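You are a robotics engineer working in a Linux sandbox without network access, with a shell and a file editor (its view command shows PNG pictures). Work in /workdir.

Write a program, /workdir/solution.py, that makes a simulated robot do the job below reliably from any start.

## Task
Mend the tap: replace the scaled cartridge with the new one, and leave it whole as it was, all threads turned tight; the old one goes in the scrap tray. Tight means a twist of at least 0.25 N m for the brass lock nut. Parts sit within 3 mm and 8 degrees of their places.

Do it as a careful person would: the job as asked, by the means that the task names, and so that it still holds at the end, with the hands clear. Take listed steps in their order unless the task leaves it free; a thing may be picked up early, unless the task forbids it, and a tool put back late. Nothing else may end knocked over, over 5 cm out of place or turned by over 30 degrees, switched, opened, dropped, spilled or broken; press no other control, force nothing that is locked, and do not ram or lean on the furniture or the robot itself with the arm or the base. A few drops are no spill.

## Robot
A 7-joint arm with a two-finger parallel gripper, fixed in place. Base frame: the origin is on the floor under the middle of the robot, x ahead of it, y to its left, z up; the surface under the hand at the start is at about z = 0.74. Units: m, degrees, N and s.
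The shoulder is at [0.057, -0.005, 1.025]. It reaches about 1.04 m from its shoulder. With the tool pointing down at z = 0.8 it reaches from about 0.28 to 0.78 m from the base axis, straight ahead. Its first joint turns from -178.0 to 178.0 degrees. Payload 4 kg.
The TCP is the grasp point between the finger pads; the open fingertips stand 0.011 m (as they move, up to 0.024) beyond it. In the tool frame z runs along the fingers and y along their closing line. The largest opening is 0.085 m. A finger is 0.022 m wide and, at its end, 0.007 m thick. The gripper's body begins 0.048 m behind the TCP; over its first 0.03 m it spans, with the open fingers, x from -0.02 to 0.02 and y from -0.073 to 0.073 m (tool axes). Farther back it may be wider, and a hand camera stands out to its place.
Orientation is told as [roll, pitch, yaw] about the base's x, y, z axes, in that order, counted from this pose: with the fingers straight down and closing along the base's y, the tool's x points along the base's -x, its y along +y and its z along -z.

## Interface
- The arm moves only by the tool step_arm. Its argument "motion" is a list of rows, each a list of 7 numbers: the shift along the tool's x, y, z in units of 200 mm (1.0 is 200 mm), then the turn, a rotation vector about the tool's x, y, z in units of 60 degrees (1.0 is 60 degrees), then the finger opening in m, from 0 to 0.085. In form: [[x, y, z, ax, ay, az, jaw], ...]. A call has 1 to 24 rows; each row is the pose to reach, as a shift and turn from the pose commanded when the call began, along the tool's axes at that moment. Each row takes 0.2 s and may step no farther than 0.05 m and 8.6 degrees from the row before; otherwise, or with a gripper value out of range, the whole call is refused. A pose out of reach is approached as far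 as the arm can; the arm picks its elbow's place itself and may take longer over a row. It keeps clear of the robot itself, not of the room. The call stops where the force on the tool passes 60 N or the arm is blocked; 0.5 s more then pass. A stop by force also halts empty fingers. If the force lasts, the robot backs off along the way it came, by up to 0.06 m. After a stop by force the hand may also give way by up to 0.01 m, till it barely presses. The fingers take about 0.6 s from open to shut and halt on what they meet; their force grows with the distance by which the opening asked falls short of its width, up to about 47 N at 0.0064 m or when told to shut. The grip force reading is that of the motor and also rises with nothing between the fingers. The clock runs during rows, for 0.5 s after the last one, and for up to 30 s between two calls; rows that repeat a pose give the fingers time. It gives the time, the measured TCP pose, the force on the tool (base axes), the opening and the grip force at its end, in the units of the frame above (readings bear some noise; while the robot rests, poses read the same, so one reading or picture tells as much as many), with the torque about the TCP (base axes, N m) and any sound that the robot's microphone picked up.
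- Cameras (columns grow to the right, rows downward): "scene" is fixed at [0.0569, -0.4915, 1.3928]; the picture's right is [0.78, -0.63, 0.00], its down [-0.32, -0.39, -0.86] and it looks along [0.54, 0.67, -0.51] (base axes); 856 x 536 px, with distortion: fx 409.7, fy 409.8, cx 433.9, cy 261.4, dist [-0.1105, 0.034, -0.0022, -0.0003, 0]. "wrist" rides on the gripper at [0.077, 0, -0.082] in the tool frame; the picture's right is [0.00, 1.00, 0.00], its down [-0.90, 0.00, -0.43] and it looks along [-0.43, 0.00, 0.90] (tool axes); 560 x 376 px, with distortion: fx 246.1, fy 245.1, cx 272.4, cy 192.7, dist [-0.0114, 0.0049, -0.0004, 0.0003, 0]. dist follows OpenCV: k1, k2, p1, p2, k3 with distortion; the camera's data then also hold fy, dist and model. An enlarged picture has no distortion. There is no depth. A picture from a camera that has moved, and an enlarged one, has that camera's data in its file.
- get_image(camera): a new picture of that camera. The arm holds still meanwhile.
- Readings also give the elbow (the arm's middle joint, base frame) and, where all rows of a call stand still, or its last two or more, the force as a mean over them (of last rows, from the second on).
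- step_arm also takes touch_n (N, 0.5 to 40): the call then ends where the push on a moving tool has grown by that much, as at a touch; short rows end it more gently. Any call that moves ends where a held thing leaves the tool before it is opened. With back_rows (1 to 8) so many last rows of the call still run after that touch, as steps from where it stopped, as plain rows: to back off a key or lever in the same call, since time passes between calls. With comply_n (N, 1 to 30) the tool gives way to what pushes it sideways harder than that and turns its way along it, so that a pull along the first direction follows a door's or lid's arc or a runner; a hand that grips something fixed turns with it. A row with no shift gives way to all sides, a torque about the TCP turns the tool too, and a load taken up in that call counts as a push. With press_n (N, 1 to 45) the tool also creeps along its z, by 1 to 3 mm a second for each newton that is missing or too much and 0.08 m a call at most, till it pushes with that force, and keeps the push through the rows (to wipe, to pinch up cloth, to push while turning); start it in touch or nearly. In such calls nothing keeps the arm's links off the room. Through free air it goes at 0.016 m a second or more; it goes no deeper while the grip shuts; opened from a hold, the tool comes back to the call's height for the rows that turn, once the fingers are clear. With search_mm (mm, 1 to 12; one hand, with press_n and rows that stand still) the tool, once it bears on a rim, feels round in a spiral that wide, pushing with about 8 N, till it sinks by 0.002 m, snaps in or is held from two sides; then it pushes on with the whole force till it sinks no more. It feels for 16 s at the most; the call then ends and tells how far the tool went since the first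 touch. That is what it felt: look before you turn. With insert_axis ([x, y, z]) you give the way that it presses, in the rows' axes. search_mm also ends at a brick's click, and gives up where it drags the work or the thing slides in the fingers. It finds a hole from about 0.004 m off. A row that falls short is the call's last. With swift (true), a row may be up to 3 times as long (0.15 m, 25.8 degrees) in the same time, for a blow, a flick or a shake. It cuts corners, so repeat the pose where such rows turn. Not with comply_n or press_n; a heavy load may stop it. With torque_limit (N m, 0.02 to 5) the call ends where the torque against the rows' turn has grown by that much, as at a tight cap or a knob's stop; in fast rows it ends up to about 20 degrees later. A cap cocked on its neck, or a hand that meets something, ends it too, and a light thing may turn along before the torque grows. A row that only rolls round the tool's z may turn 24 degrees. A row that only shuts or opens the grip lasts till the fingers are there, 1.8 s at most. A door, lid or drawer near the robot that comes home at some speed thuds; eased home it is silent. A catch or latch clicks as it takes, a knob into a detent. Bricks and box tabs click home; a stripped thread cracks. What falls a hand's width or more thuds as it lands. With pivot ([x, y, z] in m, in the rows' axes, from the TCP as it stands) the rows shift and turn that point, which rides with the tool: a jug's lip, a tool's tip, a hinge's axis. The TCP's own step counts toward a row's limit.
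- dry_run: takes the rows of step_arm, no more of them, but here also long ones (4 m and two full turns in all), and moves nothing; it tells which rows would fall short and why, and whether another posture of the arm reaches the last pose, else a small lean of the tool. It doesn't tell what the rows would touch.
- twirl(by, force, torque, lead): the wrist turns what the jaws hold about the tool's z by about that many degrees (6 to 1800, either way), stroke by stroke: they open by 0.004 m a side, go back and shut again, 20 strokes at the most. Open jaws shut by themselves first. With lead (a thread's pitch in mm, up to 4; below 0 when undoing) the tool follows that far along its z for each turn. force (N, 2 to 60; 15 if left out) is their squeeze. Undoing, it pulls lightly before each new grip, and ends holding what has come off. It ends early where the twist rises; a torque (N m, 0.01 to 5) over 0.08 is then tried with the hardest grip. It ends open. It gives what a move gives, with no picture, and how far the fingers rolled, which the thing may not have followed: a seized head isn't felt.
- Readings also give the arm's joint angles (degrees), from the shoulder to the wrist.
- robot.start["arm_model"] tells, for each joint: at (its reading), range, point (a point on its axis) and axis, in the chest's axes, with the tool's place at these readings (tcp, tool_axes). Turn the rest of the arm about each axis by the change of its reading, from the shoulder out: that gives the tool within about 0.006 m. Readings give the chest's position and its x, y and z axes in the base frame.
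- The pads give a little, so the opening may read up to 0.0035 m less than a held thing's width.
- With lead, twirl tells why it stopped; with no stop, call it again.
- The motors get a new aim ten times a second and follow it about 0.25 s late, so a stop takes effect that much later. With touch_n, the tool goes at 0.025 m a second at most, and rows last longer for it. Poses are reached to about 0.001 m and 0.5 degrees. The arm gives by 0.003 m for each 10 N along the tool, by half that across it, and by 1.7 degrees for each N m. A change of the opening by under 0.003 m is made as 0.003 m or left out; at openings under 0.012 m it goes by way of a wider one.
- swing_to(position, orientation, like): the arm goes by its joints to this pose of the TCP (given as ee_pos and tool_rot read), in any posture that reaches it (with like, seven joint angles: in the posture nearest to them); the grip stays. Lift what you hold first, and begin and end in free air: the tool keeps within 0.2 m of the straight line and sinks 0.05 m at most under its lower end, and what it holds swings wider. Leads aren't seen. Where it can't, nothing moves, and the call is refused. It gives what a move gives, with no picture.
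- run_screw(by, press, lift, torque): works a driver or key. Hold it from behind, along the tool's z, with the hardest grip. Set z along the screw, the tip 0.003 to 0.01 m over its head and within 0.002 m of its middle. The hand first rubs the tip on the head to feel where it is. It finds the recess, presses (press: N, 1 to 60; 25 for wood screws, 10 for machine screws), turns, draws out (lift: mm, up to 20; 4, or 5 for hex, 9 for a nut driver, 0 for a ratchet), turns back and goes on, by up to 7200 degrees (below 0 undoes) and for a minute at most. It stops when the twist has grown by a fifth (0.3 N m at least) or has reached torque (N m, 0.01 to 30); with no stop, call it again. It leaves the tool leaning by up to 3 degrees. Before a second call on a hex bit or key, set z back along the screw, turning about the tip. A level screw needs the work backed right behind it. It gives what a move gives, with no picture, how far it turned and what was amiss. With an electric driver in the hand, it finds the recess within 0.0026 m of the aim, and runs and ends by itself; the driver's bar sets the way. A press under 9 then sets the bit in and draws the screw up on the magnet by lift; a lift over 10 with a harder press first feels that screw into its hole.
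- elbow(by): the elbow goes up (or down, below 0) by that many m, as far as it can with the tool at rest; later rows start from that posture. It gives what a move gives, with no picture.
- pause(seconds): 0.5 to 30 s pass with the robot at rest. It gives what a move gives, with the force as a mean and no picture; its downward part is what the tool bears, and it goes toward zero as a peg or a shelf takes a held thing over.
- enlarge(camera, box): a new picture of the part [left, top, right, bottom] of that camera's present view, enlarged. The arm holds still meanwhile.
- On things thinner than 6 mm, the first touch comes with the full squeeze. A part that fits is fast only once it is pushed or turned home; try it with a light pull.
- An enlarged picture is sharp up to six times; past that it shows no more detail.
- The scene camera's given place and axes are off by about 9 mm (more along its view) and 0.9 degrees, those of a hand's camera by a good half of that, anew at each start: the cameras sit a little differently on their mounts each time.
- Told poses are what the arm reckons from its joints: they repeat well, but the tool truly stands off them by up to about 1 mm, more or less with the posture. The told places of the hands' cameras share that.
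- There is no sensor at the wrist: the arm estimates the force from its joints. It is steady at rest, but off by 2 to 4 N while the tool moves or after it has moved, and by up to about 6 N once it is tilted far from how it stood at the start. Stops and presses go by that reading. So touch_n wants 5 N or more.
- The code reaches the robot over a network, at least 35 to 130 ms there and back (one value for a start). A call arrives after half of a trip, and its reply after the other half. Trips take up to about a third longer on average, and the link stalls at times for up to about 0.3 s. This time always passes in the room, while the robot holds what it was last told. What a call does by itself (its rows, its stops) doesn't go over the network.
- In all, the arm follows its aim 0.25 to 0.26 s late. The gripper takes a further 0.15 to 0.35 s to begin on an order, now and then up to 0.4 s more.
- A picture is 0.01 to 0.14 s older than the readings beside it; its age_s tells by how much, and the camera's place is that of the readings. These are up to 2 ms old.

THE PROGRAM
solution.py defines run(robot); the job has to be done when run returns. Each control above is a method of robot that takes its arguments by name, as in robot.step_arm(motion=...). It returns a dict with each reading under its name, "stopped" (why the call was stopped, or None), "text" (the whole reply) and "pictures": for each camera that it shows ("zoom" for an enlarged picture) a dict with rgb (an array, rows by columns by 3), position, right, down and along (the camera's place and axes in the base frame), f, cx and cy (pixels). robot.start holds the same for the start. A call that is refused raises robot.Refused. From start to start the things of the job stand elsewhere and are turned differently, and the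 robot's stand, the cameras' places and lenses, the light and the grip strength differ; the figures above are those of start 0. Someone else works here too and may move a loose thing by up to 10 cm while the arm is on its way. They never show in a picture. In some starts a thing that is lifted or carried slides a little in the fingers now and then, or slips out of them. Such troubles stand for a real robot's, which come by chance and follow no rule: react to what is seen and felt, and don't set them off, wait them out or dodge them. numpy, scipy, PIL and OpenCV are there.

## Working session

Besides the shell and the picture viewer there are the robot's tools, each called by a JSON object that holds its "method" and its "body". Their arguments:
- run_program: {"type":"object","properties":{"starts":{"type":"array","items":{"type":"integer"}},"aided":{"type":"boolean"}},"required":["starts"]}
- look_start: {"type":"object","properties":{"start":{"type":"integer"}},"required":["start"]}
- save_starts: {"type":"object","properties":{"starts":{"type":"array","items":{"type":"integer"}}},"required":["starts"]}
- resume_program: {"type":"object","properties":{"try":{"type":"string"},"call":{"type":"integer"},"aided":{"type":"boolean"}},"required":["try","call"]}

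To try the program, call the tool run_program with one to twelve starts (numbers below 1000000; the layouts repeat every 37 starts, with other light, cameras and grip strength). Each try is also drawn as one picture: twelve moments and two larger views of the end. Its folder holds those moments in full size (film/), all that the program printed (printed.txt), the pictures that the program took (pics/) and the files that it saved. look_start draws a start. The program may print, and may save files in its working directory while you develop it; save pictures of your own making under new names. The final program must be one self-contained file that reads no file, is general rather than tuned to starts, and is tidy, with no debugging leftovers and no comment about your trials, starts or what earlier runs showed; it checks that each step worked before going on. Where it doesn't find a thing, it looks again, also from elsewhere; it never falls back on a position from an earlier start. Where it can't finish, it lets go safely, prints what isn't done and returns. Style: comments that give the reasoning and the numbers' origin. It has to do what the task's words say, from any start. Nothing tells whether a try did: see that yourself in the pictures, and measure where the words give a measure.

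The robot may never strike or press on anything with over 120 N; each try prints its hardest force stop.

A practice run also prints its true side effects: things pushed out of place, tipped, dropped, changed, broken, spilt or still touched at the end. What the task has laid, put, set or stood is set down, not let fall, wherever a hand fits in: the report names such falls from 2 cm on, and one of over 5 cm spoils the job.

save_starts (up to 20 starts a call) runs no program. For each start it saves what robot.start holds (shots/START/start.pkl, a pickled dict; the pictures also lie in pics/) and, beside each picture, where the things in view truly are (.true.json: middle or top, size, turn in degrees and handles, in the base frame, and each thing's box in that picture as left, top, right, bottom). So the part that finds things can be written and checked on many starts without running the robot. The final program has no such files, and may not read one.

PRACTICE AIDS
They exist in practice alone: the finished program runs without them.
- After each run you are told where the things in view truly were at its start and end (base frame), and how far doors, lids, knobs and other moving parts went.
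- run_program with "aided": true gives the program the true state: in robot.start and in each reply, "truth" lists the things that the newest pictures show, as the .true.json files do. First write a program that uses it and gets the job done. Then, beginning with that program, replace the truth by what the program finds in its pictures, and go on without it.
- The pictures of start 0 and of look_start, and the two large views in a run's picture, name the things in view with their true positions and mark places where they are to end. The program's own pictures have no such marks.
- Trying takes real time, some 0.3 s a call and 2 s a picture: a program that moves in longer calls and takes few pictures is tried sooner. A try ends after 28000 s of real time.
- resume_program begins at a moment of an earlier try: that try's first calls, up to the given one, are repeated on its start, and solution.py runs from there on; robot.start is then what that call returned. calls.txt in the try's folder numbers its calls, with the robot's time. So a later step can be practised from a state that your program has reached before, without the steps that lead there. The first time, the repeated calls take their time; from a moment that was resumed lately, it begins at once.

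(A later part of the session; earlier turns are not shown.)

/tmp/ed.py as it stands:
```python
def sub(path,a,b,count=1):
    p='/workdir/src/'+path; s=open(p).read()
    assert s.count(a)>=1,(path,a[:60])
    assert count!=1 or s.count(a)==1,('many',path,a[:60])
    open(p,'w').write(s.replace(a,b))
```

```bash
cd /workdir && sed -n 1,330p src/i_job.py
```

```text
# ---------------------------------------------------------------------------------------------------- handling parts

class Hands(Bench):
    """Picks parts up, turns them the right way up and sets them down."""

    SPARE = 0.018  # the fingers open 9 mm wider than a part on each side

    def grip(self, name, handle, pose):
        """Shuts the fingers, and checks by their opening that they hold the part."""
        opening = self.arm.jaw
        self.arm.to(jaw=0.0).wait(1)
        self.go()
        if abs(self.arm.reading["opening"] - handle.width) > 0.0035:
            self.arm.to(jaw=opening).wait(1)
            self.go()
            raise Setback(f"the fingers didn't find the {name}")
        self.held, self.handle, self.missing = name, handle, None
        self.take_as(np.linalg.inv(tool_frame(self.arm.reading)) @ pose)
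        self.places.pop(name, None)

    def handle_point(self):
        return np.array([self.handle.x, 0, self.handle.low + 0.011])

    def take_as(self, in_hand):
        """The fingers centre the handle between them, whatever a picture says."""
        self.in_hand = shifted(in_hand, (0, -moved(in_hand, self.handle_point())[1], 0))

    def release(self, pose, spare=SPARE):
        self.places[self.held], self.held = pose, None
        self.arm.to(jaw=self.handle.span + spare).wait(1)
        self.go()

    def rise(self, by, step=0.02):
        self.arm.to(self.raised(self.arm.pose(), self.arm.pos[2] + by), step=step)
        self.go()

    def reach_down(self, tool):
        """The last of the way to a grasp, by touch."""
        self.arm.to(tool, step=0.01).wait(1)
        if self.go(touch_n=7):
            raise Setback("the fingers met something on the way down")

    def regard(self):
        """Looks how the held part lies in the fingers. It can only slide along the pads and swing between them."""
        shape, tool = PARTS[self.held].shape, tool_frame(self.arm.reading)
        pivot = frame((0.011 - reach_of_tips(self.handle.width)) * UP)
        was = moved(tool @ self.in_hand, self.handle_point())
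        view = self.zoom(was, 0.1)
        best = (0.0, self.in_hand)
        # Nut and shroud hang by their middles and hardly swing; seen from their open side, their tilt can't be told.
        free = [0, 1, 2] if self.held in ROUND and tilt_of(self.in_hand) > 60 else [0, 1, 2, 4]
        for swings in ([0], range(-120, 121, 12)):
            for swing, slide in itertools.product(swings, (0.0, 0.005, 0.01, -0.005)):
                pose = frame(-slide * UP) @ tool @ pivot @ frame(pitch=swing) @ np.linalg.inv(pivot) @ self.in_hand
                pose = refine([view], shape, pose, free, tool[:3, :3])
                share, length = match([view], shape, pose)
                # A shift along the line of sight hardly shows, so each cm of it has to earn 0.05.
                score = share * min(1.0, length / 150) - 5 * np.linalg.norm(moved(pose, self.handle_point()) - was)
                best = max(best, (score, np.linalg.inv(tool) @ pose), key=lambda b: b[0])
            if best[0] > 0.38 or self.held in ROUND:
                break
        change = np.linalg.inv(self.in_hand) @ best[1]
        self.note(view, best, change)
        # The picture tells the place across its line of sight to 1 mm and the tilt to 2 degrees, and the depth less well.
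        # The grasp was surer than that, so only a clear change counts.
        sight = (was - view.eye()) / np.linalg.norm(was - view.eye())
        drift = np.linalg.norm(np.cross(moved(tool @ best[1], self.handle_point()) - was, sight))
        if best[0] > 0.25 and (drift > 0.002 or tilt_of(change) > 4):
            self.take_as(best[1])

    def lean(self):
        """By how much the held part's axis is pitched in the tool's frame."""
        return 0.0 if self.handle.axial else heading((self.in_hand[2, 2], self.in_hand[0, 2]))

    def spots(self):
        """Free places in front of the tap, where the arm is at ease: those with 0.11 m round them first, nearest first."""
        middle = self.arm.bearing(self.tap[:3, 3])
        places = np.array([self.arm.shoulder[:2] + r * unit(middle + a) for r in np.arange(0.38, 0.6, 0.025) for a in range(-54, 55, 3)])
        free = self.inland[1][self.inland[0].cells(places)]
        for shape, pose in self.things():
            outline = moved(pose, shape.filling)[:, :2]
            free = np.minimum(free, np.linalg.norm(places[:, None] - outline, axis=2).min(axis=1))
        for xy in self.unfit:
            free = np.minimum(free, np.linalg.norm(places - xy, axis=1))
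        order = np.argsort(np.linalg.norm(places - self.tap[:2, 3], axis=1) + 10 * np.maximum(0.11 - free, 0))
        return places[order][:40]

    def placings(self, spots, leans, twists):
        """Yields the tool poses that have room and set the held part on one of the spots, each with its spot.
        A lean is the hand's pitch and roll."""
        name, shape = self.held, PARTS[self.held].shape
        for (pitch, roll), xy, twist in itertools.product(leans, spots, twists):
            pose = frame(yaw=self.arm.bearing(xy) + twist, roll=roll) @ frame(pitch=pitch) @ self.in_hand
            middle = shape.middle(pose)[:2]
            if name == "lever" and pose[2, 0] < -0.35:
                # It lands on its tip, which will be 60 mm from its middle once it lies flat.
                middle = shape.lowest(pose)[:2] - 0.06 * unit(heading(pose[:, 1]) - 90)
            tool = shape.resting(shifted(pose, at(xy - middle, 0)), self.level(xy)) @ np.linalg.inv(self.in_hand)
            # If the fingertips reach lower than the part, they touch first and it drops the last few mm.
            opened = self.handle.span + (0.004 if roll else self.SPARE)
            tips = min(moved(tool, hand_points(opening))[:, 2].min() for opening in (self.handle.width, opened))
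            tool = shifted(tool, np.clip(BENCH + 0.002 - tips, 0, 0.008) * UP)
            if self.room(tool, self.handle.width) > 0.004 and self.fits(tool, opened):
                yield tool, xy

    def handy(self, tool, xy):
        """Whether the held part, once set down like this, can be taken again by a grasp that gets on with it."""
        name, pose = self.held, tool @ self.in_hand
        if tilt_of(pose) < (105 if name == "lever" else 50):
            yaw = heading(pose[:, 1]) - 90
            pose = frame(at(xy - 0.037 * (name == "lever") * unit(yaw), 0), yaw)
        self.places[name] = pose
        found = any(gains and self.fits(tool, handle.span + self.SPARE, 0.008) for handle, tool, gains in self.grasps(name, pose))
        del self.places[name]
        return found

    def touch_down(self, tool):
        """Lowers the held part till it bears, and checks that this is where it should."""
        self.travel(self.raised(tool, tool[2, 3] + 0.035))
        self.arm.to(shifted(tool, 0.012 * UP), step=0.015).to(shifted(tool, -0.015 * UP), step=0.005)
        if not self.go(touch_n=6) or self.arm.here()[2] > tool[2, 3] + 0.014:
            self.unfit.append(tool[:2, 3])
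            self.rise(0.03)
            raise Setback(f"the {self.held} didn't come to rest where it should")
        return tool_frame(self.arm.reading) @ self.in_hand

    def roll_flat(self, pose):
        """With the lever's tip on the bench, the hub goes down in an arc about it and swings between the pads."""
        tool, tip, pivot = self.arm.pose(), LEVER.lowest(pose), (0.011 - reach_of_tips(self.handle.width)) * UP
        angle, (yaw, pitch, _) = tilt_of(pose) - 20, self.arm.angles
        for share in np.linspace(0, 1, 3 + int(angle / 5)):
            swing = frame(tip)
            swing[:3, :3] = Rotation.from_rotvec(-share * angle * pose[:3, 1], degrees=True).as_matrix()
            swing = swing @ frame(-tip)
            upright = frame((0, 0, 0), yaw, pitch * (1 - share))
            # 2 mm deeper gives the tip about 4 N to grip the bench with.
            self.arm.to(shifted(upright, moved(swing @ tool, pivot) - moved(upright, pivot) - 0.002 * UP))
        self.go()
        return swing @ pose

    def leans(self):
        """The hand's pitches and rolls that set the held part down as near to upright as can be, the best first.
        It can lean 40 degrees toward the camera or 62 away from it."""
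        part, lean = PARTS[self.held], self.lean()
        if self.held == "lever" and self.handle.axial:
            # From its side the lever tips onto its foot at 31 degrees.
            pitch = np.clip(wrap(heading(self.in_hand[[0, 2], 0]), 180), -40, 62)
            return [(pitch, 45 * np.sign(self.in_hand[1, 2])), (pitch, 0)]
        if self.held == "lever":
            # It turns over by way of its tip, which grips the bench only if the lever stands on it within 10 degrees.
            # If the hand can't lean that far, it is set down as it lay, where a better grasp has room.
            sense = np.sign(self.in_hand[1, 1])
            droop = (sense * lean + 90) % 360 - 90
            pitches = [np.clip(-sense * droop, -low, high) for low, high in ((50, 70), (40, 60), (30, 45))]
            pitches = [p for p in pitches if droop + sense * p < (100 if self.handle is HUB else 40)] + [wrap(180 - lean)]
        else:
            # A nut or shroud that is upside down goes on its side first.
            wanted = [(wrap(side * rest.pitch - lean), 2 if rest.pitch else part.tipping) for rest in part.rests[:3] for side in (1, -1)]
            pitches = [np.clip(p, -40, 62) for p, slack in wanted if -40 - slack < p < 62 + slack]
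        return [(pitch, 0) for pitch in dict.fromkeys(pitches + [0]) if abs(pitch) <= 70]

    def park(self):
        """Sets the held part down on a free place, if possible one where it is handy to take again."""
        usual = 180 if self.held == "lever" else self.arm.twist(self.arm.pose())
        twists, tool = sorted(range(60, 301, 30), key=lambda twist: abs(twist - usual)), None
        for lean in self.leans():
            for placing in itertools.islice(self.placings(self.spots(), [lean], twists), 60):
                if self.handy(*placing):
                    return self.set_down(placing[0])
                tool = placing[0] if tool is None else tool
            if tool is not None:
                return self.set_down(tool)
        raise Setback(f"there is no room to set the {self.held} down")

    def set_down(self, tool):
        pose = self.touch_down(tool)
        if self.handle is HUB and pose[2, 0] < -0.35:
            pose = self.roll_flat(pose)
        if abs(tool[2, 1]) > 0.5:
            # A rolled hand has a finger under the part, which it draws out along itself.
            self.release(pose, 0.004)
            self.arm.to(moved(self.arm.pose(), 0.04 * UP), step=0.01)
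        else:
            self.release(pose)
        self.rise(0.05)

    def grasps(self, name, pose):
        """The ways to take a loose part, the best first, as (handle, tool, gains). A grasp gains if the part can be
        seated with it or turned toward upright; the others only serve to move it into the open."""
        tilt, lever, stuck = tilt_of(pose), name == "lever", jammed(name, pose)
        upright, aside = tilt < 30, lever and abs(pose[2, 1]) > 0.7
        lines = [np.cross(UP, pose[:3, 2])] * (20 < tilt < 160) + [pose[:3, 1]] * lever
        yaws = [heading(line) + turn for line in lines for turn in (-90, 90)]
        yaws = yaws or [self.arm.bearing(pose[:3, 3]) + 180 + turn for turn in sorted(range(-135, 136, 15), key=abs)]
        *across, axial = enumerate(PARTS[name].handles)
        choices = list(itertools.product([] if aside else across, yaws))
        choices += [(axial, heading(pose[:, 2]) + turn) for turn in (-90, 90) if aside or 65 < tilt < 115]
        ways = []
        for (order, handle), yaw in choices:
            lean = heading((pose[2, 2], pose[:2, 2] @ unit(yaw)))
            plain = [(lean if upright else 0) + more for more in (0, 15, 30, 45, -20, 60)]
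            # A part that has to be turned over is taken with the hand leaning one way, to be set down leaning the other.
            sense = pose[:2, 1] @ unit(yaw + 90) if lever else lean * (abs(lean) < 150)
            turns = not (upright or handle.axial or handle.x or name == OLD or stuck)
            righting = [p for p in (55, -35, 50, -30, 60, -40) if turns and p * sense >= 0]
            for rank, pitch in enumerate(righting + plain):
                tool = grasp(handle, pose, yaw, pitch)
                # A jammed shroud is best pinched by its ends: the fingers would meet its round side above the middle.
                gains = (rank < len(righting) or name == OLD or aside or (stuck and handle.axial)
                         or self.at_seat(name, handle, np.linalg.inv(tool) @ pose) is not None)
                ways.append(((not gains, rank + 3 * order), handle, tool, gains))
        return [way[1:] for way in sorted(ways, key=lambda way: way[0])]

    def at_seat(self, name, handle, in_hand):
        """The tool's pose that seats a part held like this, or None if the hand would be askew or out of its range."""
        if handle is not PARTS[name].handles[0] or tilt_of(in_hand) > 4 or abs(in_hand[0, 3]) > 0.004:
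            return None
        tool = self.seat(name) @ np.linalg.inv(in_hand)
        if name in ROUND:
            twist = 325 if name == "nut" else 180
            spin = self.arm.bearing(self.tap[:3, 3]) + twist - heading(tool[:, 0])
            return self.seat(name) @ frame(yaw=spin) @ np.linalg.inv(in_hand)
        return tool if 42 < self.arm.twist(tool) < 318 else None

    def way_to(self, name):
        """The best grasp that has room, as (handle, tool, spare), or None. Where it is tight, the fingers open less wide."""
        ways = itertools.product(((self.SPARE, 0.006), (0.008, 0.002)), self.grasps(name, self.places[name]))
        return next(((handle, tool, spare) for (spare, gap), (handle, tool, _) in ways if self.fits(tool, handle.span + spare, gap)), None)

    def make_room(self, name):
        """Moves away a part that lies close to this one."""
        for other in self.loose():
            near = other != name and other in self.places and np.linalg.norm((self.places[other] - self.places[name])[:3, 3]) < 0.14
            view = near and self.find(other)
            if view and self.way_to(other):
                self.pick(other, view)
                return self.park()
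        return None

    def look_again(self, name, view, handle):
        """A second look, from over the grasp, tells whether the part is still there, and from another side where exactly."""
        shape, pose = PARTS[name].shape, self.places[name]
        close = self.zoom(moved(pose, (handle.x, 0, 0.02)), 0.11)
        now = refine([view, close], shape, pose, LEVEL, reaches=(2, 1.2, 0.8, 0.6))
        if name in ROUND and 30 < tilt_of(pose) < 150 or jammed(name, pose):
            # It may have rolled or crept on since.
            turned = [spun(pose, shape.middle(pose), turn) for turn in range(-32, 33, 8) if jammed(name, pose) or not turn]
            rolled, share, _ = best_fit(close, shape, [turned], 0.035)
            now = rolled if share else now
        # It may also lean on something.
        askew = refine([view, close], shape, pose, FREE)
        if perched(name, pose) or match([close], shape, askew)[0] > match([close], shape, now)[0] + 0.12:
            now = askew
        self.note(close, match([close], shape, now), np.linalg.inv(pose) @ now)
        if match([close], shape, now)[0] < 0.22:
            self.missing = None
            raise Setback(f"the {name} is no longer where it was")
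        return now

    def pick(self, name, view):
        """Takes up a part that the view has just shown."""
        shape, pose, way = PARTS[name].shape, self.places[name], self.way_to(name)
        if way is None:
            self.make_room(name)
            raise Setback(f"the hand had no room to take the {name}")
        handle, tool, spare = way
        top = max(moved(pose, shape.corners)[:, 2].max(), BENCH + PARTS[name].entry * perched(name, pose))
        self.travel(self.above(tool, top + 0.012), handle.span + spare)
        now = self.look_again(name, view, handle)
        yaw, pitch, _ = self.arm.state(tool)[3:]
        yaw += heading((now @ np.linalg.inv(pose))[:, 0])
        goal = grasp(handle, now, yaw, pitch)
        self.arm.to(self.arm.pos + (goal - tool)[:3, 3], yaw)
        self.reach_down(goal)
        self.grip(name, handle, now)
        if jammed(name, now):
            # The pinch makes it spring up onto the bench, at a new tilt.
            poses = [frame(yaw=yaw + turn, pitch=90) for turn in (90, -90)] if handle.axial else [frame(yaw=yaw, pitch=tilt) for tilt in range(0, 360, 10)]
            poses = [shape.resting(shifted(each, shape.middle(now) - shape.middle(each))) for each in poses]
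            sprung, share, _ = best_fit(self.zoom(shape.middle(poses[0]), 0.1), shape, [poses], 0.012, tries=12)
            self.take_as(np.linalg.inv(tool_frame(self.arm.reading)) @ (sprung if share else poses[0]))
        self.rise(0.05 if perched(name, now) else 0.03)
        self.regard()

    def above(self, tool, z):
        """The pose, raised till the fingertips are at that z."""
        return self.raised(tool, tool[2, 3] + z - moved(tool, hand_points(0.05))[:, 2].min())


# ---------------------------------------------------------------------------------------------------- the job

class Job(Hands):
    """The steps of the repair. Each one starts from whatever state an earlier attempt has left."""

    def strain(self, sign, limit, done):
        """Pulls (1) or pushes (-1) ever harder, up to a limit in N, till done() says so. The arm is a spring of
        2 N/mm or less upward, and stiffer across, where it is eased by 0.12 mm for each N that it feels."""
        arm = self.arm
        for _ in range(10):
            force = arm.force()
            missing = limit + sign * force[2]
            if missing < 2:
                return False
            arm.to(arm.pos + np.r_[force[:2] * 0.12 * MM, sign * np.clip(missing / 2.2, 2, 11) * MM], step=0.004).wait(2)
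            if self.go("blocked") or done():
                return done()
        return False

    def pull_off(self):
        """If the shoulder gives out, the elbow goes down and aside: the joint then bears a fifth less of the load."""
        arm, low = self.arm, self.arm.here()[2]
        if self.strain(1, 45, lambda: arm.here()[2] > low + 0.008):
            return True
        arm.elbow(-0.14)
        try:
            return self.strain(1, 45, lambda: arm.here()[2] > low + 0.008)
        finally:
            arm.elbow(0.14)

    def grip_on_tap(self, name, twist):
        """Grips a part on the tap. The fingers draw the hand to the tap's axis, which corrects its place along their line."""
        arm, handle, seat = self.arm, PARTS[name].handles[0], self.seat(name)
        yaw = heading(seat[:, 0]) if name == "lever" else arm.bearing(seat[:3, 3]) + twist
        tool = grasp(handle, seat, yaw, 0)
        # Far out the shoulder has little to spare: at 0.69 m it pulls with 14 N, where a push fit may need 26. Leaning
        # the hand toward the base takes weight off it; 4 degrees for each cm beyond 0.56 m keep the pull near that.
        lean = min(48.0, 400 * (np.linalg.norm(seat[:2, 3] - arm.shoulder[:2]) - 0.56))
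        if name in ("lever", "shroud") and lean > 0:
            tool = grasp(handle, seat, yaw if name == "lever" else arm.bearing(seat[:3, 3]) + 180, lean)
        self.travel(self.above(tool, seat[2, 3] + PARTS[name].shape.corners[:, 2].max() + 0.016), handle.span + self.SPARE)
```

```bash
cd /workdir && sed -n 330,640p src/i_job.py
```

```text
        self.travel(self.above(tool, seat[2, 3] + PARTS[name].shape.corners[:, 2].max() + 0.016), handle.span + self.SPARE)
        self.reach_down(tool)
        try:
            self.grip(name, handle, seat)
        except Setback:
            self.places.pop(name, None)
            self.missing = name
            raise
        self.centre()

    def centre(self):
        line = np.r_[unit(self.arm.angles[0] + 90), 0]
        shift = 0.7 * line * (line @ (self.arm.here() - self.tap[:3, 3]))
        self.move_tap(shifted(self.tap, shift))
        self.arm.to(self.over_tap(self.arm.pos[2]))

    def over_tap(self, z):
        """The TCP's place at this z that has the held part on the tap's axis."""
        offset = self.arm.pose()[:3, :3] @ moved(self.in_hand, self.handle_point())
        return np.r_[self.tap[:2, 3] - offset[:2], z]

    def regrip_nut(self, twist, turned):
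        """Lets go of the nut, turns back to this twist and grips again; 'turned' is how far it is from tight."""
        arm = self.arm
        pose = shifted(self.seat("nut"), np.clip(turned, 0, THREAD) / 360 * PITCH * UP)
        arm.to(np.r_[self.tap[:2, 3], arm.here()[2]])
        self.release(self.seat("nut"))
        arm.to(grasp(self.handle, pose, arm.bearing(arm.pos) + twist, 0), turn=22.0).wait(1)
        self.go()
        self.grip("nut", self.handle, pose)
        self.centre()

    def unscrew(self):
        """Strokes of 290 degrees under a pull of about 7 N, till the nut follows the pull."""
        arm = self.arm
        for stroke in range(1, 7):
            low = arm.here()[2]
            arm.to(np.r_[self.tap[:2, 3], low + 0.004]).to(yaw=arm.bearing(arm.pos) + 325, turn=22.0)
            self.go()
            if arm.here()[2] > low + 0.003:
                arm.to(np.r_[self.tap[:2, 3], low + 0.009], step=0.003).wait(1)
                self.go()
                if arm.here()[2] > low + 0.007:
                    return True
            self.regrip_nut(35, 290 * stroke)
        return False

    def screw(self):
        """Strokes under a light push till the twist rises. Tells whether that came at the thread's end and stayed."""
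        arm, turned = self.arm, 0.0
        while turned < THREAD + 450:
            start = arm.angles[0]
            end = arm.bearing(arm.pos) + 35
            arm.to(np.r_[self.tap[:2, 3], arm.here()[2] - 0.003])
            self.go()
            # Fast rows overshoot a stop, so the last of the thread is taken slowly.
            arm.to(yaw=np.clip(start - (THREAD - 70 - turned), end, start), turn=22.0).to(yaw=end, turn=5.0)
            stopped = self.go(torque_limit=TIGHT)
            turned += start - arm.angles[0]
            if stopped:
                # A true stop comes again at once; the reading's noise does not.
                start = arm.angles[0]
                arm.to(yaw=start - 12, turn=1.5).wait(1)
                if self.go(torque_limit=TIGHT):
                    return turned > THREAD - 120
                turned += 12
            self.regrip_nut(325, THREAD - turned)
        return False

    def lift_off(self, name):
        """Frees a part from the tap and lifts it clear."""
        arm = self.arm
        self.grip_on_tap(name, 35 if name == "nut" else 90)
        if not (self.unscrew() if name == "nut" else self.pull_off()):
            arm.to(self.over_tap(arm.here()[2]))
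            self.release(self.seat(name))
            raise Setback(f"the {name} doesn't come off")
        self.lift_clear()

    def lift_clear(self):
        arm, part = self.arm, PARTS[self.held]
        foot = (tool_frame(arm.reading) @ self.in_hand)[2, 3]
        arm.to(self.over_tap(arm.here()[2] + max(0.0, BENCH + part.entry + 0.008 - foot)), step=0.01).wait(1)
        self.go()
        self.regard()

    def locate(self, name):
        """Gives a picture of a loose part. One that isn't on the bench may have fallen back onto the tap."""
        if self.on_tap(name):
            return None
        view = self.find(name)
        if not view:
            self.places[name] = self.seat(name)
        return view

    def take(self, name, view):
        if view:
            self.pick(name, view)
        else:
            self.lift_off(name)

    def take_off(self, name):
        view = self.locate(name)
        if perched(name, self.places[name]):
            self.take(name, view)
            self.park()
        self.stand_up()

    def stand_up(self):
        """A round part that lies on its side may roll away, so none is left lying."""
        for name in ("shroud", "nut", NEW):
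            for _ in range(6):
                if name in self.places and tilt_of(self.places[name]) < 30:
                    break
                view = self.find(name)
                if not view:
                    raise Setback(f"the {name} is nowhere to be seen")
                if tilt_of(self.places[name]) > 30:
                    self.pick(name, view)
                    self.park()

    def scrap(self):
        """Puts the old cartridge into the tray, and looks that it is in."""
        view = self.locate(OLD)
        if view and self.scrapped():
            return
        self.take(OLD, view)
        if not self.see_tray():
            raise Setback("the scrap tray is nowhere to be seen")
        spots = [moved(self.tray, (x, y, 0))[:2] for x, y in ((0, 0), (0.03, 0), (-0.03, 0), (0, 0.015), (0, -0.015))]
        flat = min((wrap(rest - self.lean()) for rest in (0, 90, -90)), key=abs)
        twists = sorted(range(60, 301, 30), key=lambda t: abs(t - 180))
        # For a far tray the hand leans; up to 30 degrees the cartridge drops back onto its foot.
        tool, _ = next(self.placings(spots, [(flat + more, 0) for more in (0, 8, 16, 24, 32)], twists), (None, None))
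        if tool is None:
            raise Setback("the hand can't reach into the tray")
        self.set_down(tool)
        if not (self.find(OLD) and self.scrapped()):
            raise Setback("the old cartridge isn't in the tray")

    def see_tray(self):
        if self.tray is not None:
            near = self.tray[:2, 3] - 0.03 * unit(self.arm.bearing(self.tray[:3, 3]))
            if self.hover(near, (0.27, 0.31, 0.35)) and self.spot_tray([self.look()]):
                return True
        return any(self.spot_tray([self.view_from(station)]) for station in self.stations)

    def scrapped(self):
        """Checked against a new picture, since someone may have moved the tray."""
        self.spot_tray([self.look()])
        return self.in_tray()

    def lower_onto_tap(self, name, tool):
        """Lowers the part by touch. On a rim it feels round for the hole, and then turns a little for key or square."""
        arm = self.arm

        def high():
            # The nut stays on top of its thread, and the push fits stop up to 4 mm above their seats.
            return arm.here()[2] - tool[2, 3] > (0.0075 if name == "nut" else 0.0055)

        arm.to(shifted(tool, -0.004 * UP), step=0.005)
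        self.go(touch_n=7)
        if high():
            arm.wait(3)
            self.go("", press_n=10, search_mm=3)
            arm.sync()
        if high() and name in (NEW, "lever"):
            yaw = arm.angles[0]
            for turn in (6, -6):
                if high():
                    arm.to(arm.here() - 0.005 * UP).to(yaw=yaw + turn, turn=2.0).to(yaw=yaw, turn=3.0)
                    arm.to(np.r_[arm.pos[:2], tool[2, 3] - 0.003], step=0.005)
                    self.go(touch_n=7)
        if high():
            self.lift_clear()
            raise Setback(f"the {name} doesn't go on")

    def press_home(self, name):
        """Smooth pads slide at 25 N, so the fingertips press from above. Tells whether the part is home."""
        arm = self.arm
        # Shut fingers meet the hub or the stem; 30 mm apart they meet the shroud beside its hole.
        opening, top, limit = {"lever": (0.0, 0.026, 50), "shroud": (0.03, 0.0324, 50), NEW: (0.0, 0.0705, 15)}[name]
        tool = frame(moved(self.seat(name), (top + reach_of_tips(opening)) * UP), arm.angles[0])
        arm.to(shifted(tool, 0.014 * UP), step=0.015).wait(1)
        self.go()
        arm.to(jaw=opening).wait(1)
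        self.go()
        arm.to(shifted(tool, -0.009 * UP), step=0.004)
        touched = self.go(touch_n=6)
        snapped = "snap" in arm.heard or (touched and self.strain(-1, limit, lambda: "snap" in arm.heard))
        arm.to(np.r_[self.tap[:2, 3], arm.here()[2] - 0.002], step=0.01).wait(1)
        self.go()
        excess = arm.here()[2] - tool[2, 3]
        self.note(None, (name, 'press', snapped, excess), None)
        arm.to(shifted(tool, 0.02 * UP), step=0.015)
        self.go()
        return touched and abs(excess) < 0.0028 and (snapped or name == NEW or self.holds_fast(name))

    def holds_fast(self, name):
        """A light pull of about 6 N, which a part that is only stuck on follows."""
        arm = self.arm
        self.grip_on_tap(name, 180)
        low = arm.here()[2]
        loose = self.strain(1, 7, lambda: arm.here()[2] > low + 0.0015)
        arm.to(self.over_tap(low), step=0.004)
        self.release(self.seat(name))
        return not loose

    def bring(self, name):
        """Brings a part over the tap, square in the fingers, and gives the tool's pose that will seat it."""
        part = PARTS[name]
        for _ in range(7):
            view = self.locate(name)
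            self.take(name, view)
            tool = self.at_seat(name, self.handle, self.in_hand) if view else None
            if tool is not None:
                self.travel(self.raised(tool, tool[2, 3] + part.entry - part.seat + 0.013))
                self.regard()
                tool = self.at_seat(name, self.handle, self.in_hand)
            if tool is not None:
                return tool
            self.park()
        raise Setback(f"the {name} can't be brought square into the fingers")

    def put_on(self, name):
        arm, part, tool = self.arm, PARTS[name], self.bring(name)
        # Nut and shroud pass the stem with 8 mm to spare, so they need to feel only from the neck down.
        arm.to(shifted(tool, (0.034 if name in ROUND else part.entry - part.seat + 0.004) * UP), step=0.01).wait(2)
        self.go()
        self.lower_onto_tap(name, tool)
        done = self.screw() if name == "nut" else "snap" in arm.heard
        self.release(self.seat(name))
        if name != "nut":
            done = self.press_home(name) or done
        self.rise(0.03)
        if not done:
            raise Setback(f"the {name} isn't home")

    def inspect(self):
        """Clears the hand away and checks from above that the lever sits as it did."""
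        self.travel(self.stations[-1], 0.085)
        view = self.zoom(moved(self.seat("lever"), (0.035, 0, 0.02)), 0.15)
        pose = refine([view], LEVER, self.seat("lever"), LEVEL)
        off = np.linalg.inv(self.seat("lever")) @ pose
        self.note(view, match([view], LEVER, pose), off)
        if match([view], LEVER, pose)[0] < 0.25 or np.linalg.norm(off[:3, 3]) > 0.003 or abs(heading(off[:, 0])) > 6:
            raise Setback("the lever doesn't sit as it did")

    def recover(self):
        """Brings the hand back to free air, empty, and looks whether the loose parts are still where they were."""
        arm = self.arm
        arm.queue = []
        arm.sync()
        if self.held and np.linalg.norm((tool_frame(arm.reading) @ self.in_hand - self.seat(self.held))[:3, 3]) < 0.008:
            self.release(self.seat(self.held))
        self.rise(0.03 if self.held else 0.05)
        if self.held:
            self.regard()
            self.park()
        # A lost part is told from the others by their places, so it comes last.
        for name in sorted(self.loose(), key=lambda name: name not in self.places) if self.inland else []:
            self.locate(name)

    def let_go(self):
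        """The last resort: lowers the held part onto whatever is under it."""
        self.arm.to(at(self.arm.pos, 0.02), step=0.005)
        self.go(touch_n=6)
        self.release(tool_frame(self.arm.reading) @ self.in_hand)
        self.rise(0.08)

    def succeeds(self, step, *names):
        try:
            step(*names)
        except (Setback, self.robot.Refused) as setback:
            print(f"Setback: {setback}.")
            return False
        return True

    def attempt(self, step, *names):
        for _ in range(8):
            if self.succeeds(step, *names):
                return True
            if not any(self.succeeds(self.recover) for _ in range(3)) and self.held:
                self.succeeds(self.let_go)
        return False

    def note(self, view, score, change):
        pass

    def mend(self):
        steps = [("find the tap", self.survey)]
        steps += [(f"take the {name} off", self.take_off, name) for name in ("lever", "shroud", "nut")]
        steps += [("put the old cartridge in the tray", self.scrap)]
        steps += [(f"put the {name} on", self.put_on, name) for name in (NEW, "nut", "shroud", "lever")]
        steps += [("check the tap", self.inspect)]
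        for index, (_, *step) in enumerate(steps):
            if not self.attempt(*step):
                print("Not done: " + "; ".join(left[0] for left in steps[index:]) + ".")
                return
        print("The tap is mended, and the old cartridge is in the tray.")
```

```bash
cd /workdir && cat dev/ed.py dev/main.py dev/t_perch2.py dev/e_tap.py; cat dev/lib.py | head -80; ls /tmp/perch.pkl; cat dev/x.sh dev/mk.sh
```

```text
def sub(f,a,b):
    s=open(f).read(); assert s.count(a)==1,(f,a[:60],s.count(a)); open(f,'w').write(s.replace(a,b))
import warnings; warnings.filterwarnings("ignore",message="Gimbal")
def _a(p): return np.round(Rotation.from_matrix(p[:3,:3]).as_euler('xyz',degrees=True),1).tolist()
def _m(p,z=0): return np.round((p[:3,3]-[0,0,z])*1000,1).tolist()
def spy_on(robot):
    import builtins
    spy=Spy(robot); g=globals(); bf=g['best_fit']
    def best(view,shape,*a,**k):
        p,s,l=bf(view,shape,*a,**k); nm=[n for n,v in g.items() if v is shape][0]
        spy.say('   fit',nm,round(s,2),*((_m(p,BENCH),_a(p),int(l)) if p is not None else ())); return p,s,l
    g['best_fit']=best
    def note(self,view,score,change):
        f=sys._getframe(1).f_code.co_name
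        spy.say('   note',f,[round(float(x),4) if isinstance(x,(float,np.floating)) else x for x in score if np.ndim(x)==0],*((_m(change),_a(change)) if change is not None else ()))
        if self.held and spy.truth: spy.tell({OLD:'scaled'}.get(self.held,self.held))
    Job.note=note
    def pr(*a): spy.say('>>>',*a); builtins.print(f'[{spy.n}]',*a)
    g['print']=pr
    run_=Arm.run
    return spy
def keep_state(job,spy):
    """State after every attempt, for resumed runs."""
    att=job.attempt
    def attempt(*a):
        r=att(*a); spy.say('=== done',a[0].__name__,*a[1:],r,'tap',_m(job.tap,BENCH) if job.tap is not None else None)
        if a[0].__name__=='survey' and r:
            st=dict(err=job.camera.error,in_tool=job.camera.in_tool,wood=job.colours.wood,at_start=[(v.picture,v.opening) for v in job.at_start],stations=job.stations,
                    grid=(job.inland[0].corner,job.inland[0].cell),inland=job.inland[1],leaflet=job.leaflet,first=job.latest.picture,shoulder=job.arm.shoulder,
                    start={k:v for k,v in spy.start.items() if k not in('pictures','truth')})
            pickle.dump(st,open('state_survey.pkl','wb')); spy.say('   leaflet',job.leaflet is not None and (_m(job.leaflet,BENCH),_a(job.leaflet)),'cam',_m(job.camera.error),_a(job.camera.error),'new',job.places.get(NEW,np.eye(4))[:2,3])
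        pickle.dump({k:getattr(job,k) for k in('tap','tray','places')},open(f'state_{spy.n:03d}.pkl','wb'))
        return r
    job.attempt=attempt
def revive(spy,folder,n,now=True):
    """A Job as it was after call n of an earlier try."""
    st=pickle.load(open(f'/workdir/runs/{folder}/state_survey.pkl','rb')); real=spy.start
    spy.start=dict(st['start'],pictures={'wrist':st['first']}); job=Job(spy); spy.start=real
    job.camera.error=st['err']; job.colours.wood=st['wood']; job.stations=st['stations']; job.leaflet=st['leaflet']
    job.at_start=[View(p,job.camera,o) for p,o in st['at_start']]
    g=Grid((0,0),0.7,st['grid'][1]); g=Grid(st['grid'][0]-g.corner,0.7,g.cell); job.inland=(g,st['inland'])
    job.__dict__.update(pickle.load(open(f'/workdir/runs/{folder}/state_{n:03d}.pkl','rb')))
    if now:
        job.arm.reading=real if 'ee_pos' in real else spy.pause(seconds=0.5); job.arm.sync(); job.arm.jaw=0.0 if job.held else min(0.085,job.arm.reading['opening'])
    return job
def guarded(spy,f):
    import traceback
    try: f()
    except Exception as e:
        spy.say(traceback.format_exc()); print('CRASH',repr(e)[:200])
TN={OLD:'scaled cartridge',NEW:'new cartridge','lever':'chrome mixer lever','shroud':'chrome dome shroud','nut':'brass lock nut'}
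import multiprocessing as mp
def known(name,v,part):
    job=offline(name,int(sorted(glob.glob(f'runs/{name}/state_[0-9]*.pkl'))[1][-7:-4])); job.places={}
    for n,tn in TN.items():
        t=v.truth.get(tn)
        if t and n!=part and np.linalg.norm(PARTS[n].shape.middle(job.seat(n))-t['centre'])<0.008: job.places[n]=job.seat(n)
    return job
def one(a):
    name,n,part=a
    v=RunS(name).view(n); job=known(name,v,part); t=v.truth.get(TN[part]); P=PARTS[part]; seat=job.seat(part); lever=part=='lever'
    core=np.array([0,0,P.handles[-1].width/2])
    turns=[(tilt,0) for tilt in (0,20,40,60,80)]+[(20,35),(20,-35),(50,40),(50,-40)]*lever
    fam=[[frame(moved(seat,core+rise*UP),yaw,pitch,roll)@frame(-core) for rise in (0.006,0.018,0.03) for yaw in range(0,360,8 if lever else 20)] for pitch,roll in turns]
    w=without(v,job.things()); t0=time.time()
    pose,s,l=best_fit(w,P.shape,fam,0.024,free=FREE,tries=TR); mid=P.shape.middle(pose)
    m=job.colours.masks(v); ins=v.covered(P.shape,pose)>0
    txt=f"{name[4:]} {n} {part} {s:.2f} {l:.0f} all {match([v],P.shape,pose)[0]:.2f} brass {m['brass'][ins].mean():.2f} tilt {tilt_of(pose):.0f} true {t and (t['tilt'],np.round((np.array(t['centre'])-mid)*1e3).tolist())} {time.time()-t0:.0f}s"
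    v.rgb=v.rgb*(0.5+0.5*w.edges()[1][...,None]); v.rgb=v.rgb.astype(np.uint8)
    return txt,overlay(v,[(P.shape,pose)],1,txt)
TR=4
if __name__=='__main__':
    cv2.setNumThreads(1)
    with mp.Pool(2) as Q: R=Q.map(one,pickle.load(open('/tmp/perch.pkl','rb')),1)
    for t,_ in R: print(t)
    sheet([i for _,i in R][8:28],4,480)
def run(robot):
    spy=spy_on(robot); job=Job(spy); keep_state(job,spy)
    rng=np.random.default_rng(int(abs(spy.start['ee_pos'][0]*1e5)+abs(spy.start['ee_pos'][1]*1e7))+SEED)
    plan={k:rng.random()<p for k,p in ODDS.items()}; arm=job.arm; phase=['']
    att=job.attempt
    def attempt(step,*n): phase[0]=step.__name__; return att(step,*n)
    job.attempt=attempt
    regard=job.regard
    def regard_():
        regard(); key=(job.held,'on' if phase[0]=='put_on' else 'off')
        if plan.get(key) and sys._getframe(1).f_code.co_name in('lift_clear','bring'):
            plan[key]=False; off=np.r_[rng.normal(0,0.005,2),0.003]; tilt=np.clip(rng.normal(0,7,2),-12,12)*[1,job.held!='lever']
            arm.to(arm.pos+0.004*UP).to(arm.pose()@frame(off,0,tilt[1]*1.0,tilt[0])).wait(1); arm.run()
            arm.to(jaw=job.handle.span+0.02).wait(3); arm.run(); print('MONKEY drops',*key,np.round(off*1e3),np.round(tilt))
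            arm.sync(); arm.to(job.raised(arm.pose(),arm.pos[2]+0.05),step=0.02); arm.run(); arm.to(jaw=0.0).wait(1); job.go()
    job.regard=regard_
    find=job.find
    def find_(name):
        v=find(name); spy.say('   found',name,bool(v)); spy.tell({OLD:'scaled'}.get(name,name)); return v
    job.find=find_
    guarded(spy,job.mend)
SEED=0
ODDS={('lever','off'):0.6,('shroud','off'):0.5,('nut','off'):0.4,(OLD,'off'):0.7,(NEW,'on'):0.5,('nut','on'):0.3,('shroud','on'):0.3,('lever','on'):0.4}

import pickle,glob,time,sys
from PIL import Image,ImageDraw
def load(f): return pickle.load(open(f,'rb'))
class Run:
    def __init__(s,name,cal=(2,4)):
        s.name=name; d=s.raw(0); st=dict(d['reading'],pictures=d['pictures']); s.start=st
        s.cam=Camera(st)
        s.col=Colours(s.view(0))
        for n in (0,)+tuple(cal): v=s.view(n); s.cam.add(v,s.col.masks(v)['wood'])
        s.cam.solve()
    def raw(s,n): return load(glob.glob(f'runs/{s.name}/p{n:03d}_*.pkl')[0])
    def nums(s,tag): return sorted(int(f.split('/p')[-1][:3]) for f in glob.glob(f'runs/{s.name}/p*{tag}*.pkl'))
    def view(s,n):
        d=s.raw(n); p=d['pictures']; v=View(p.get('zoom') or p['wrist'],s.cam,d['reading']['opening']); v.truth={t['name']:t for t in d['truth'] or []}; v.zoom='zoom' in p; v.n=n; v.reading=d['reading']; return v
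def overlay(view,items,k=1,text=''):
    im=Image.fromarray(view.rgb).resize((560*k,376*k),Image.LANCZOS); d=ImageDraw.Draw(im)
    for shape,pose in items:
        if pose is None: continue
        for u,v in (drawn(view,shape,pose)[1]+.5)*k: d.point((u,v),fill=(0,255,0)); d.point((u+1,v),fill=(0,255,0))
    d.text((3,3),text,fill=(255,255,0)); return im
def sheet(ims,cols,w=560,out='pics/a.png'):
    h=w*ims[0].size[1]//ims[0].size[0]; W=Image.new('RGB',(cols*w,-(-len(ims)//cols)*h))
    for k,i in enumerate(ims): W.paste(i.resize((w,h),Image.LANCZOS),(k%cols*w,k//cols*h))
    W.save(out)
def ang(p): return np.round(Rotation.from_matrix(p[:3,:3]).as_euler('xyz',degrees=True),1)
def mm(p): return np.round((p[:3,3]-[0,0,BENCH])*1000,1)
np.set_printoptions(suppress=True,linewidth=200)
class Run10(Run):
    def __init__(s,k):
        s.name=f'010_start{k}'; s.start=load(f'runs/{s.name}/vA.pkl'); s.cam=Camera(s.start); s.T={}
        for n in 'ABC': s.cam.add(s.view(n))
        s.cam.solve()
    def view(s,n):
        d=load(f'runs/{s.name}/v{n}.pkl'); p=d['pictures']; v=View(p.get('zoom') or p['wrist'],s.cam,0.085); v.truth={t['name']:t for t in d['truth'] or []}; s.T.update(v.truth); v.n=n; return v
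class RunS(Run):
    """A run of the full program, with its own calibration."""
    def __init__(s,name):
        s.name=name; d=s.raw(0); s.start=dict(d['reading'],pictures=d['pictures']); s.cam=Camera(s.start); s.st=load(f'runs/{name}/state_survey.pkl'); s.cam.error=s.st['err']
class FakeRobot:
    Refused=RuntimeError
    def __init__(s,st): s.start=st
    def dry_run(s,**k): return {'text':'every row is in reach'}
def offline(folder,n):
    st=load(f'runs/{folder}/state_survey.pkl'); job=Job(FakeRobot(dict(st['start'],pictures={'wrist':st['first']})))
    job.camera.error=st['err']; job.colours.wood=st['wood']; job.stations=st['stations']; job.leaflet=st['leaflet']
    job.at_start=[View(p,job.camera,o) for p,o in st['at_start']]
    g=Grid((0,0),0.7,st['grid'][1]); g=Grid(st['grid'][0]-g.corner,0.7,g.cell); job.inland=(g,st['inland'])
    job.__dict__.update(load(f'runs/{folder}/state_{n:03d}.pkl')); return job
import json
class Pics:
    """The pictures of a run without logs; the camera is uncorrected."""
    def __init__(s,name):
        s.name=name; p=s.pic(0); tool=frame((0,0,0)); s.cam=Camera.__new__(Camera); s.cam.error=np.eye(4)
        s.cam.in_tool=load('runs/020_start57/state_survey.pkl')['in_tool']; s.col=Colours(s.view(0))
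    def pic(s,n):
        f=[f for f in glob.glob(f'runs/{s.name}/pics/{n:03d}_*.png') if 'scene' not in f][0]
        return dict(json.load(open(f[:-3]+'json')),rgb=np.array(Image.open(f).convert('RGB')))
    def view(s,n,op=0.085): return View(s.pic(n),s.cam,op)
/tmp/perch.pkl
#!/bin/bash
cd /workdir; f=$1; shift; cat src/[a-y]_*.py dev/lib.py $f > /tmp/x.py; python3 /tmp/x.py "$@"
#!/bin/bash
cd /workdir; cat src/[a-y]_*.py dev/log.py "$@" > solution.py; python3 -m py_compile solution.py && python3 -m pyflakes solution.py 2>/dev/null; wc -l solution.py
```

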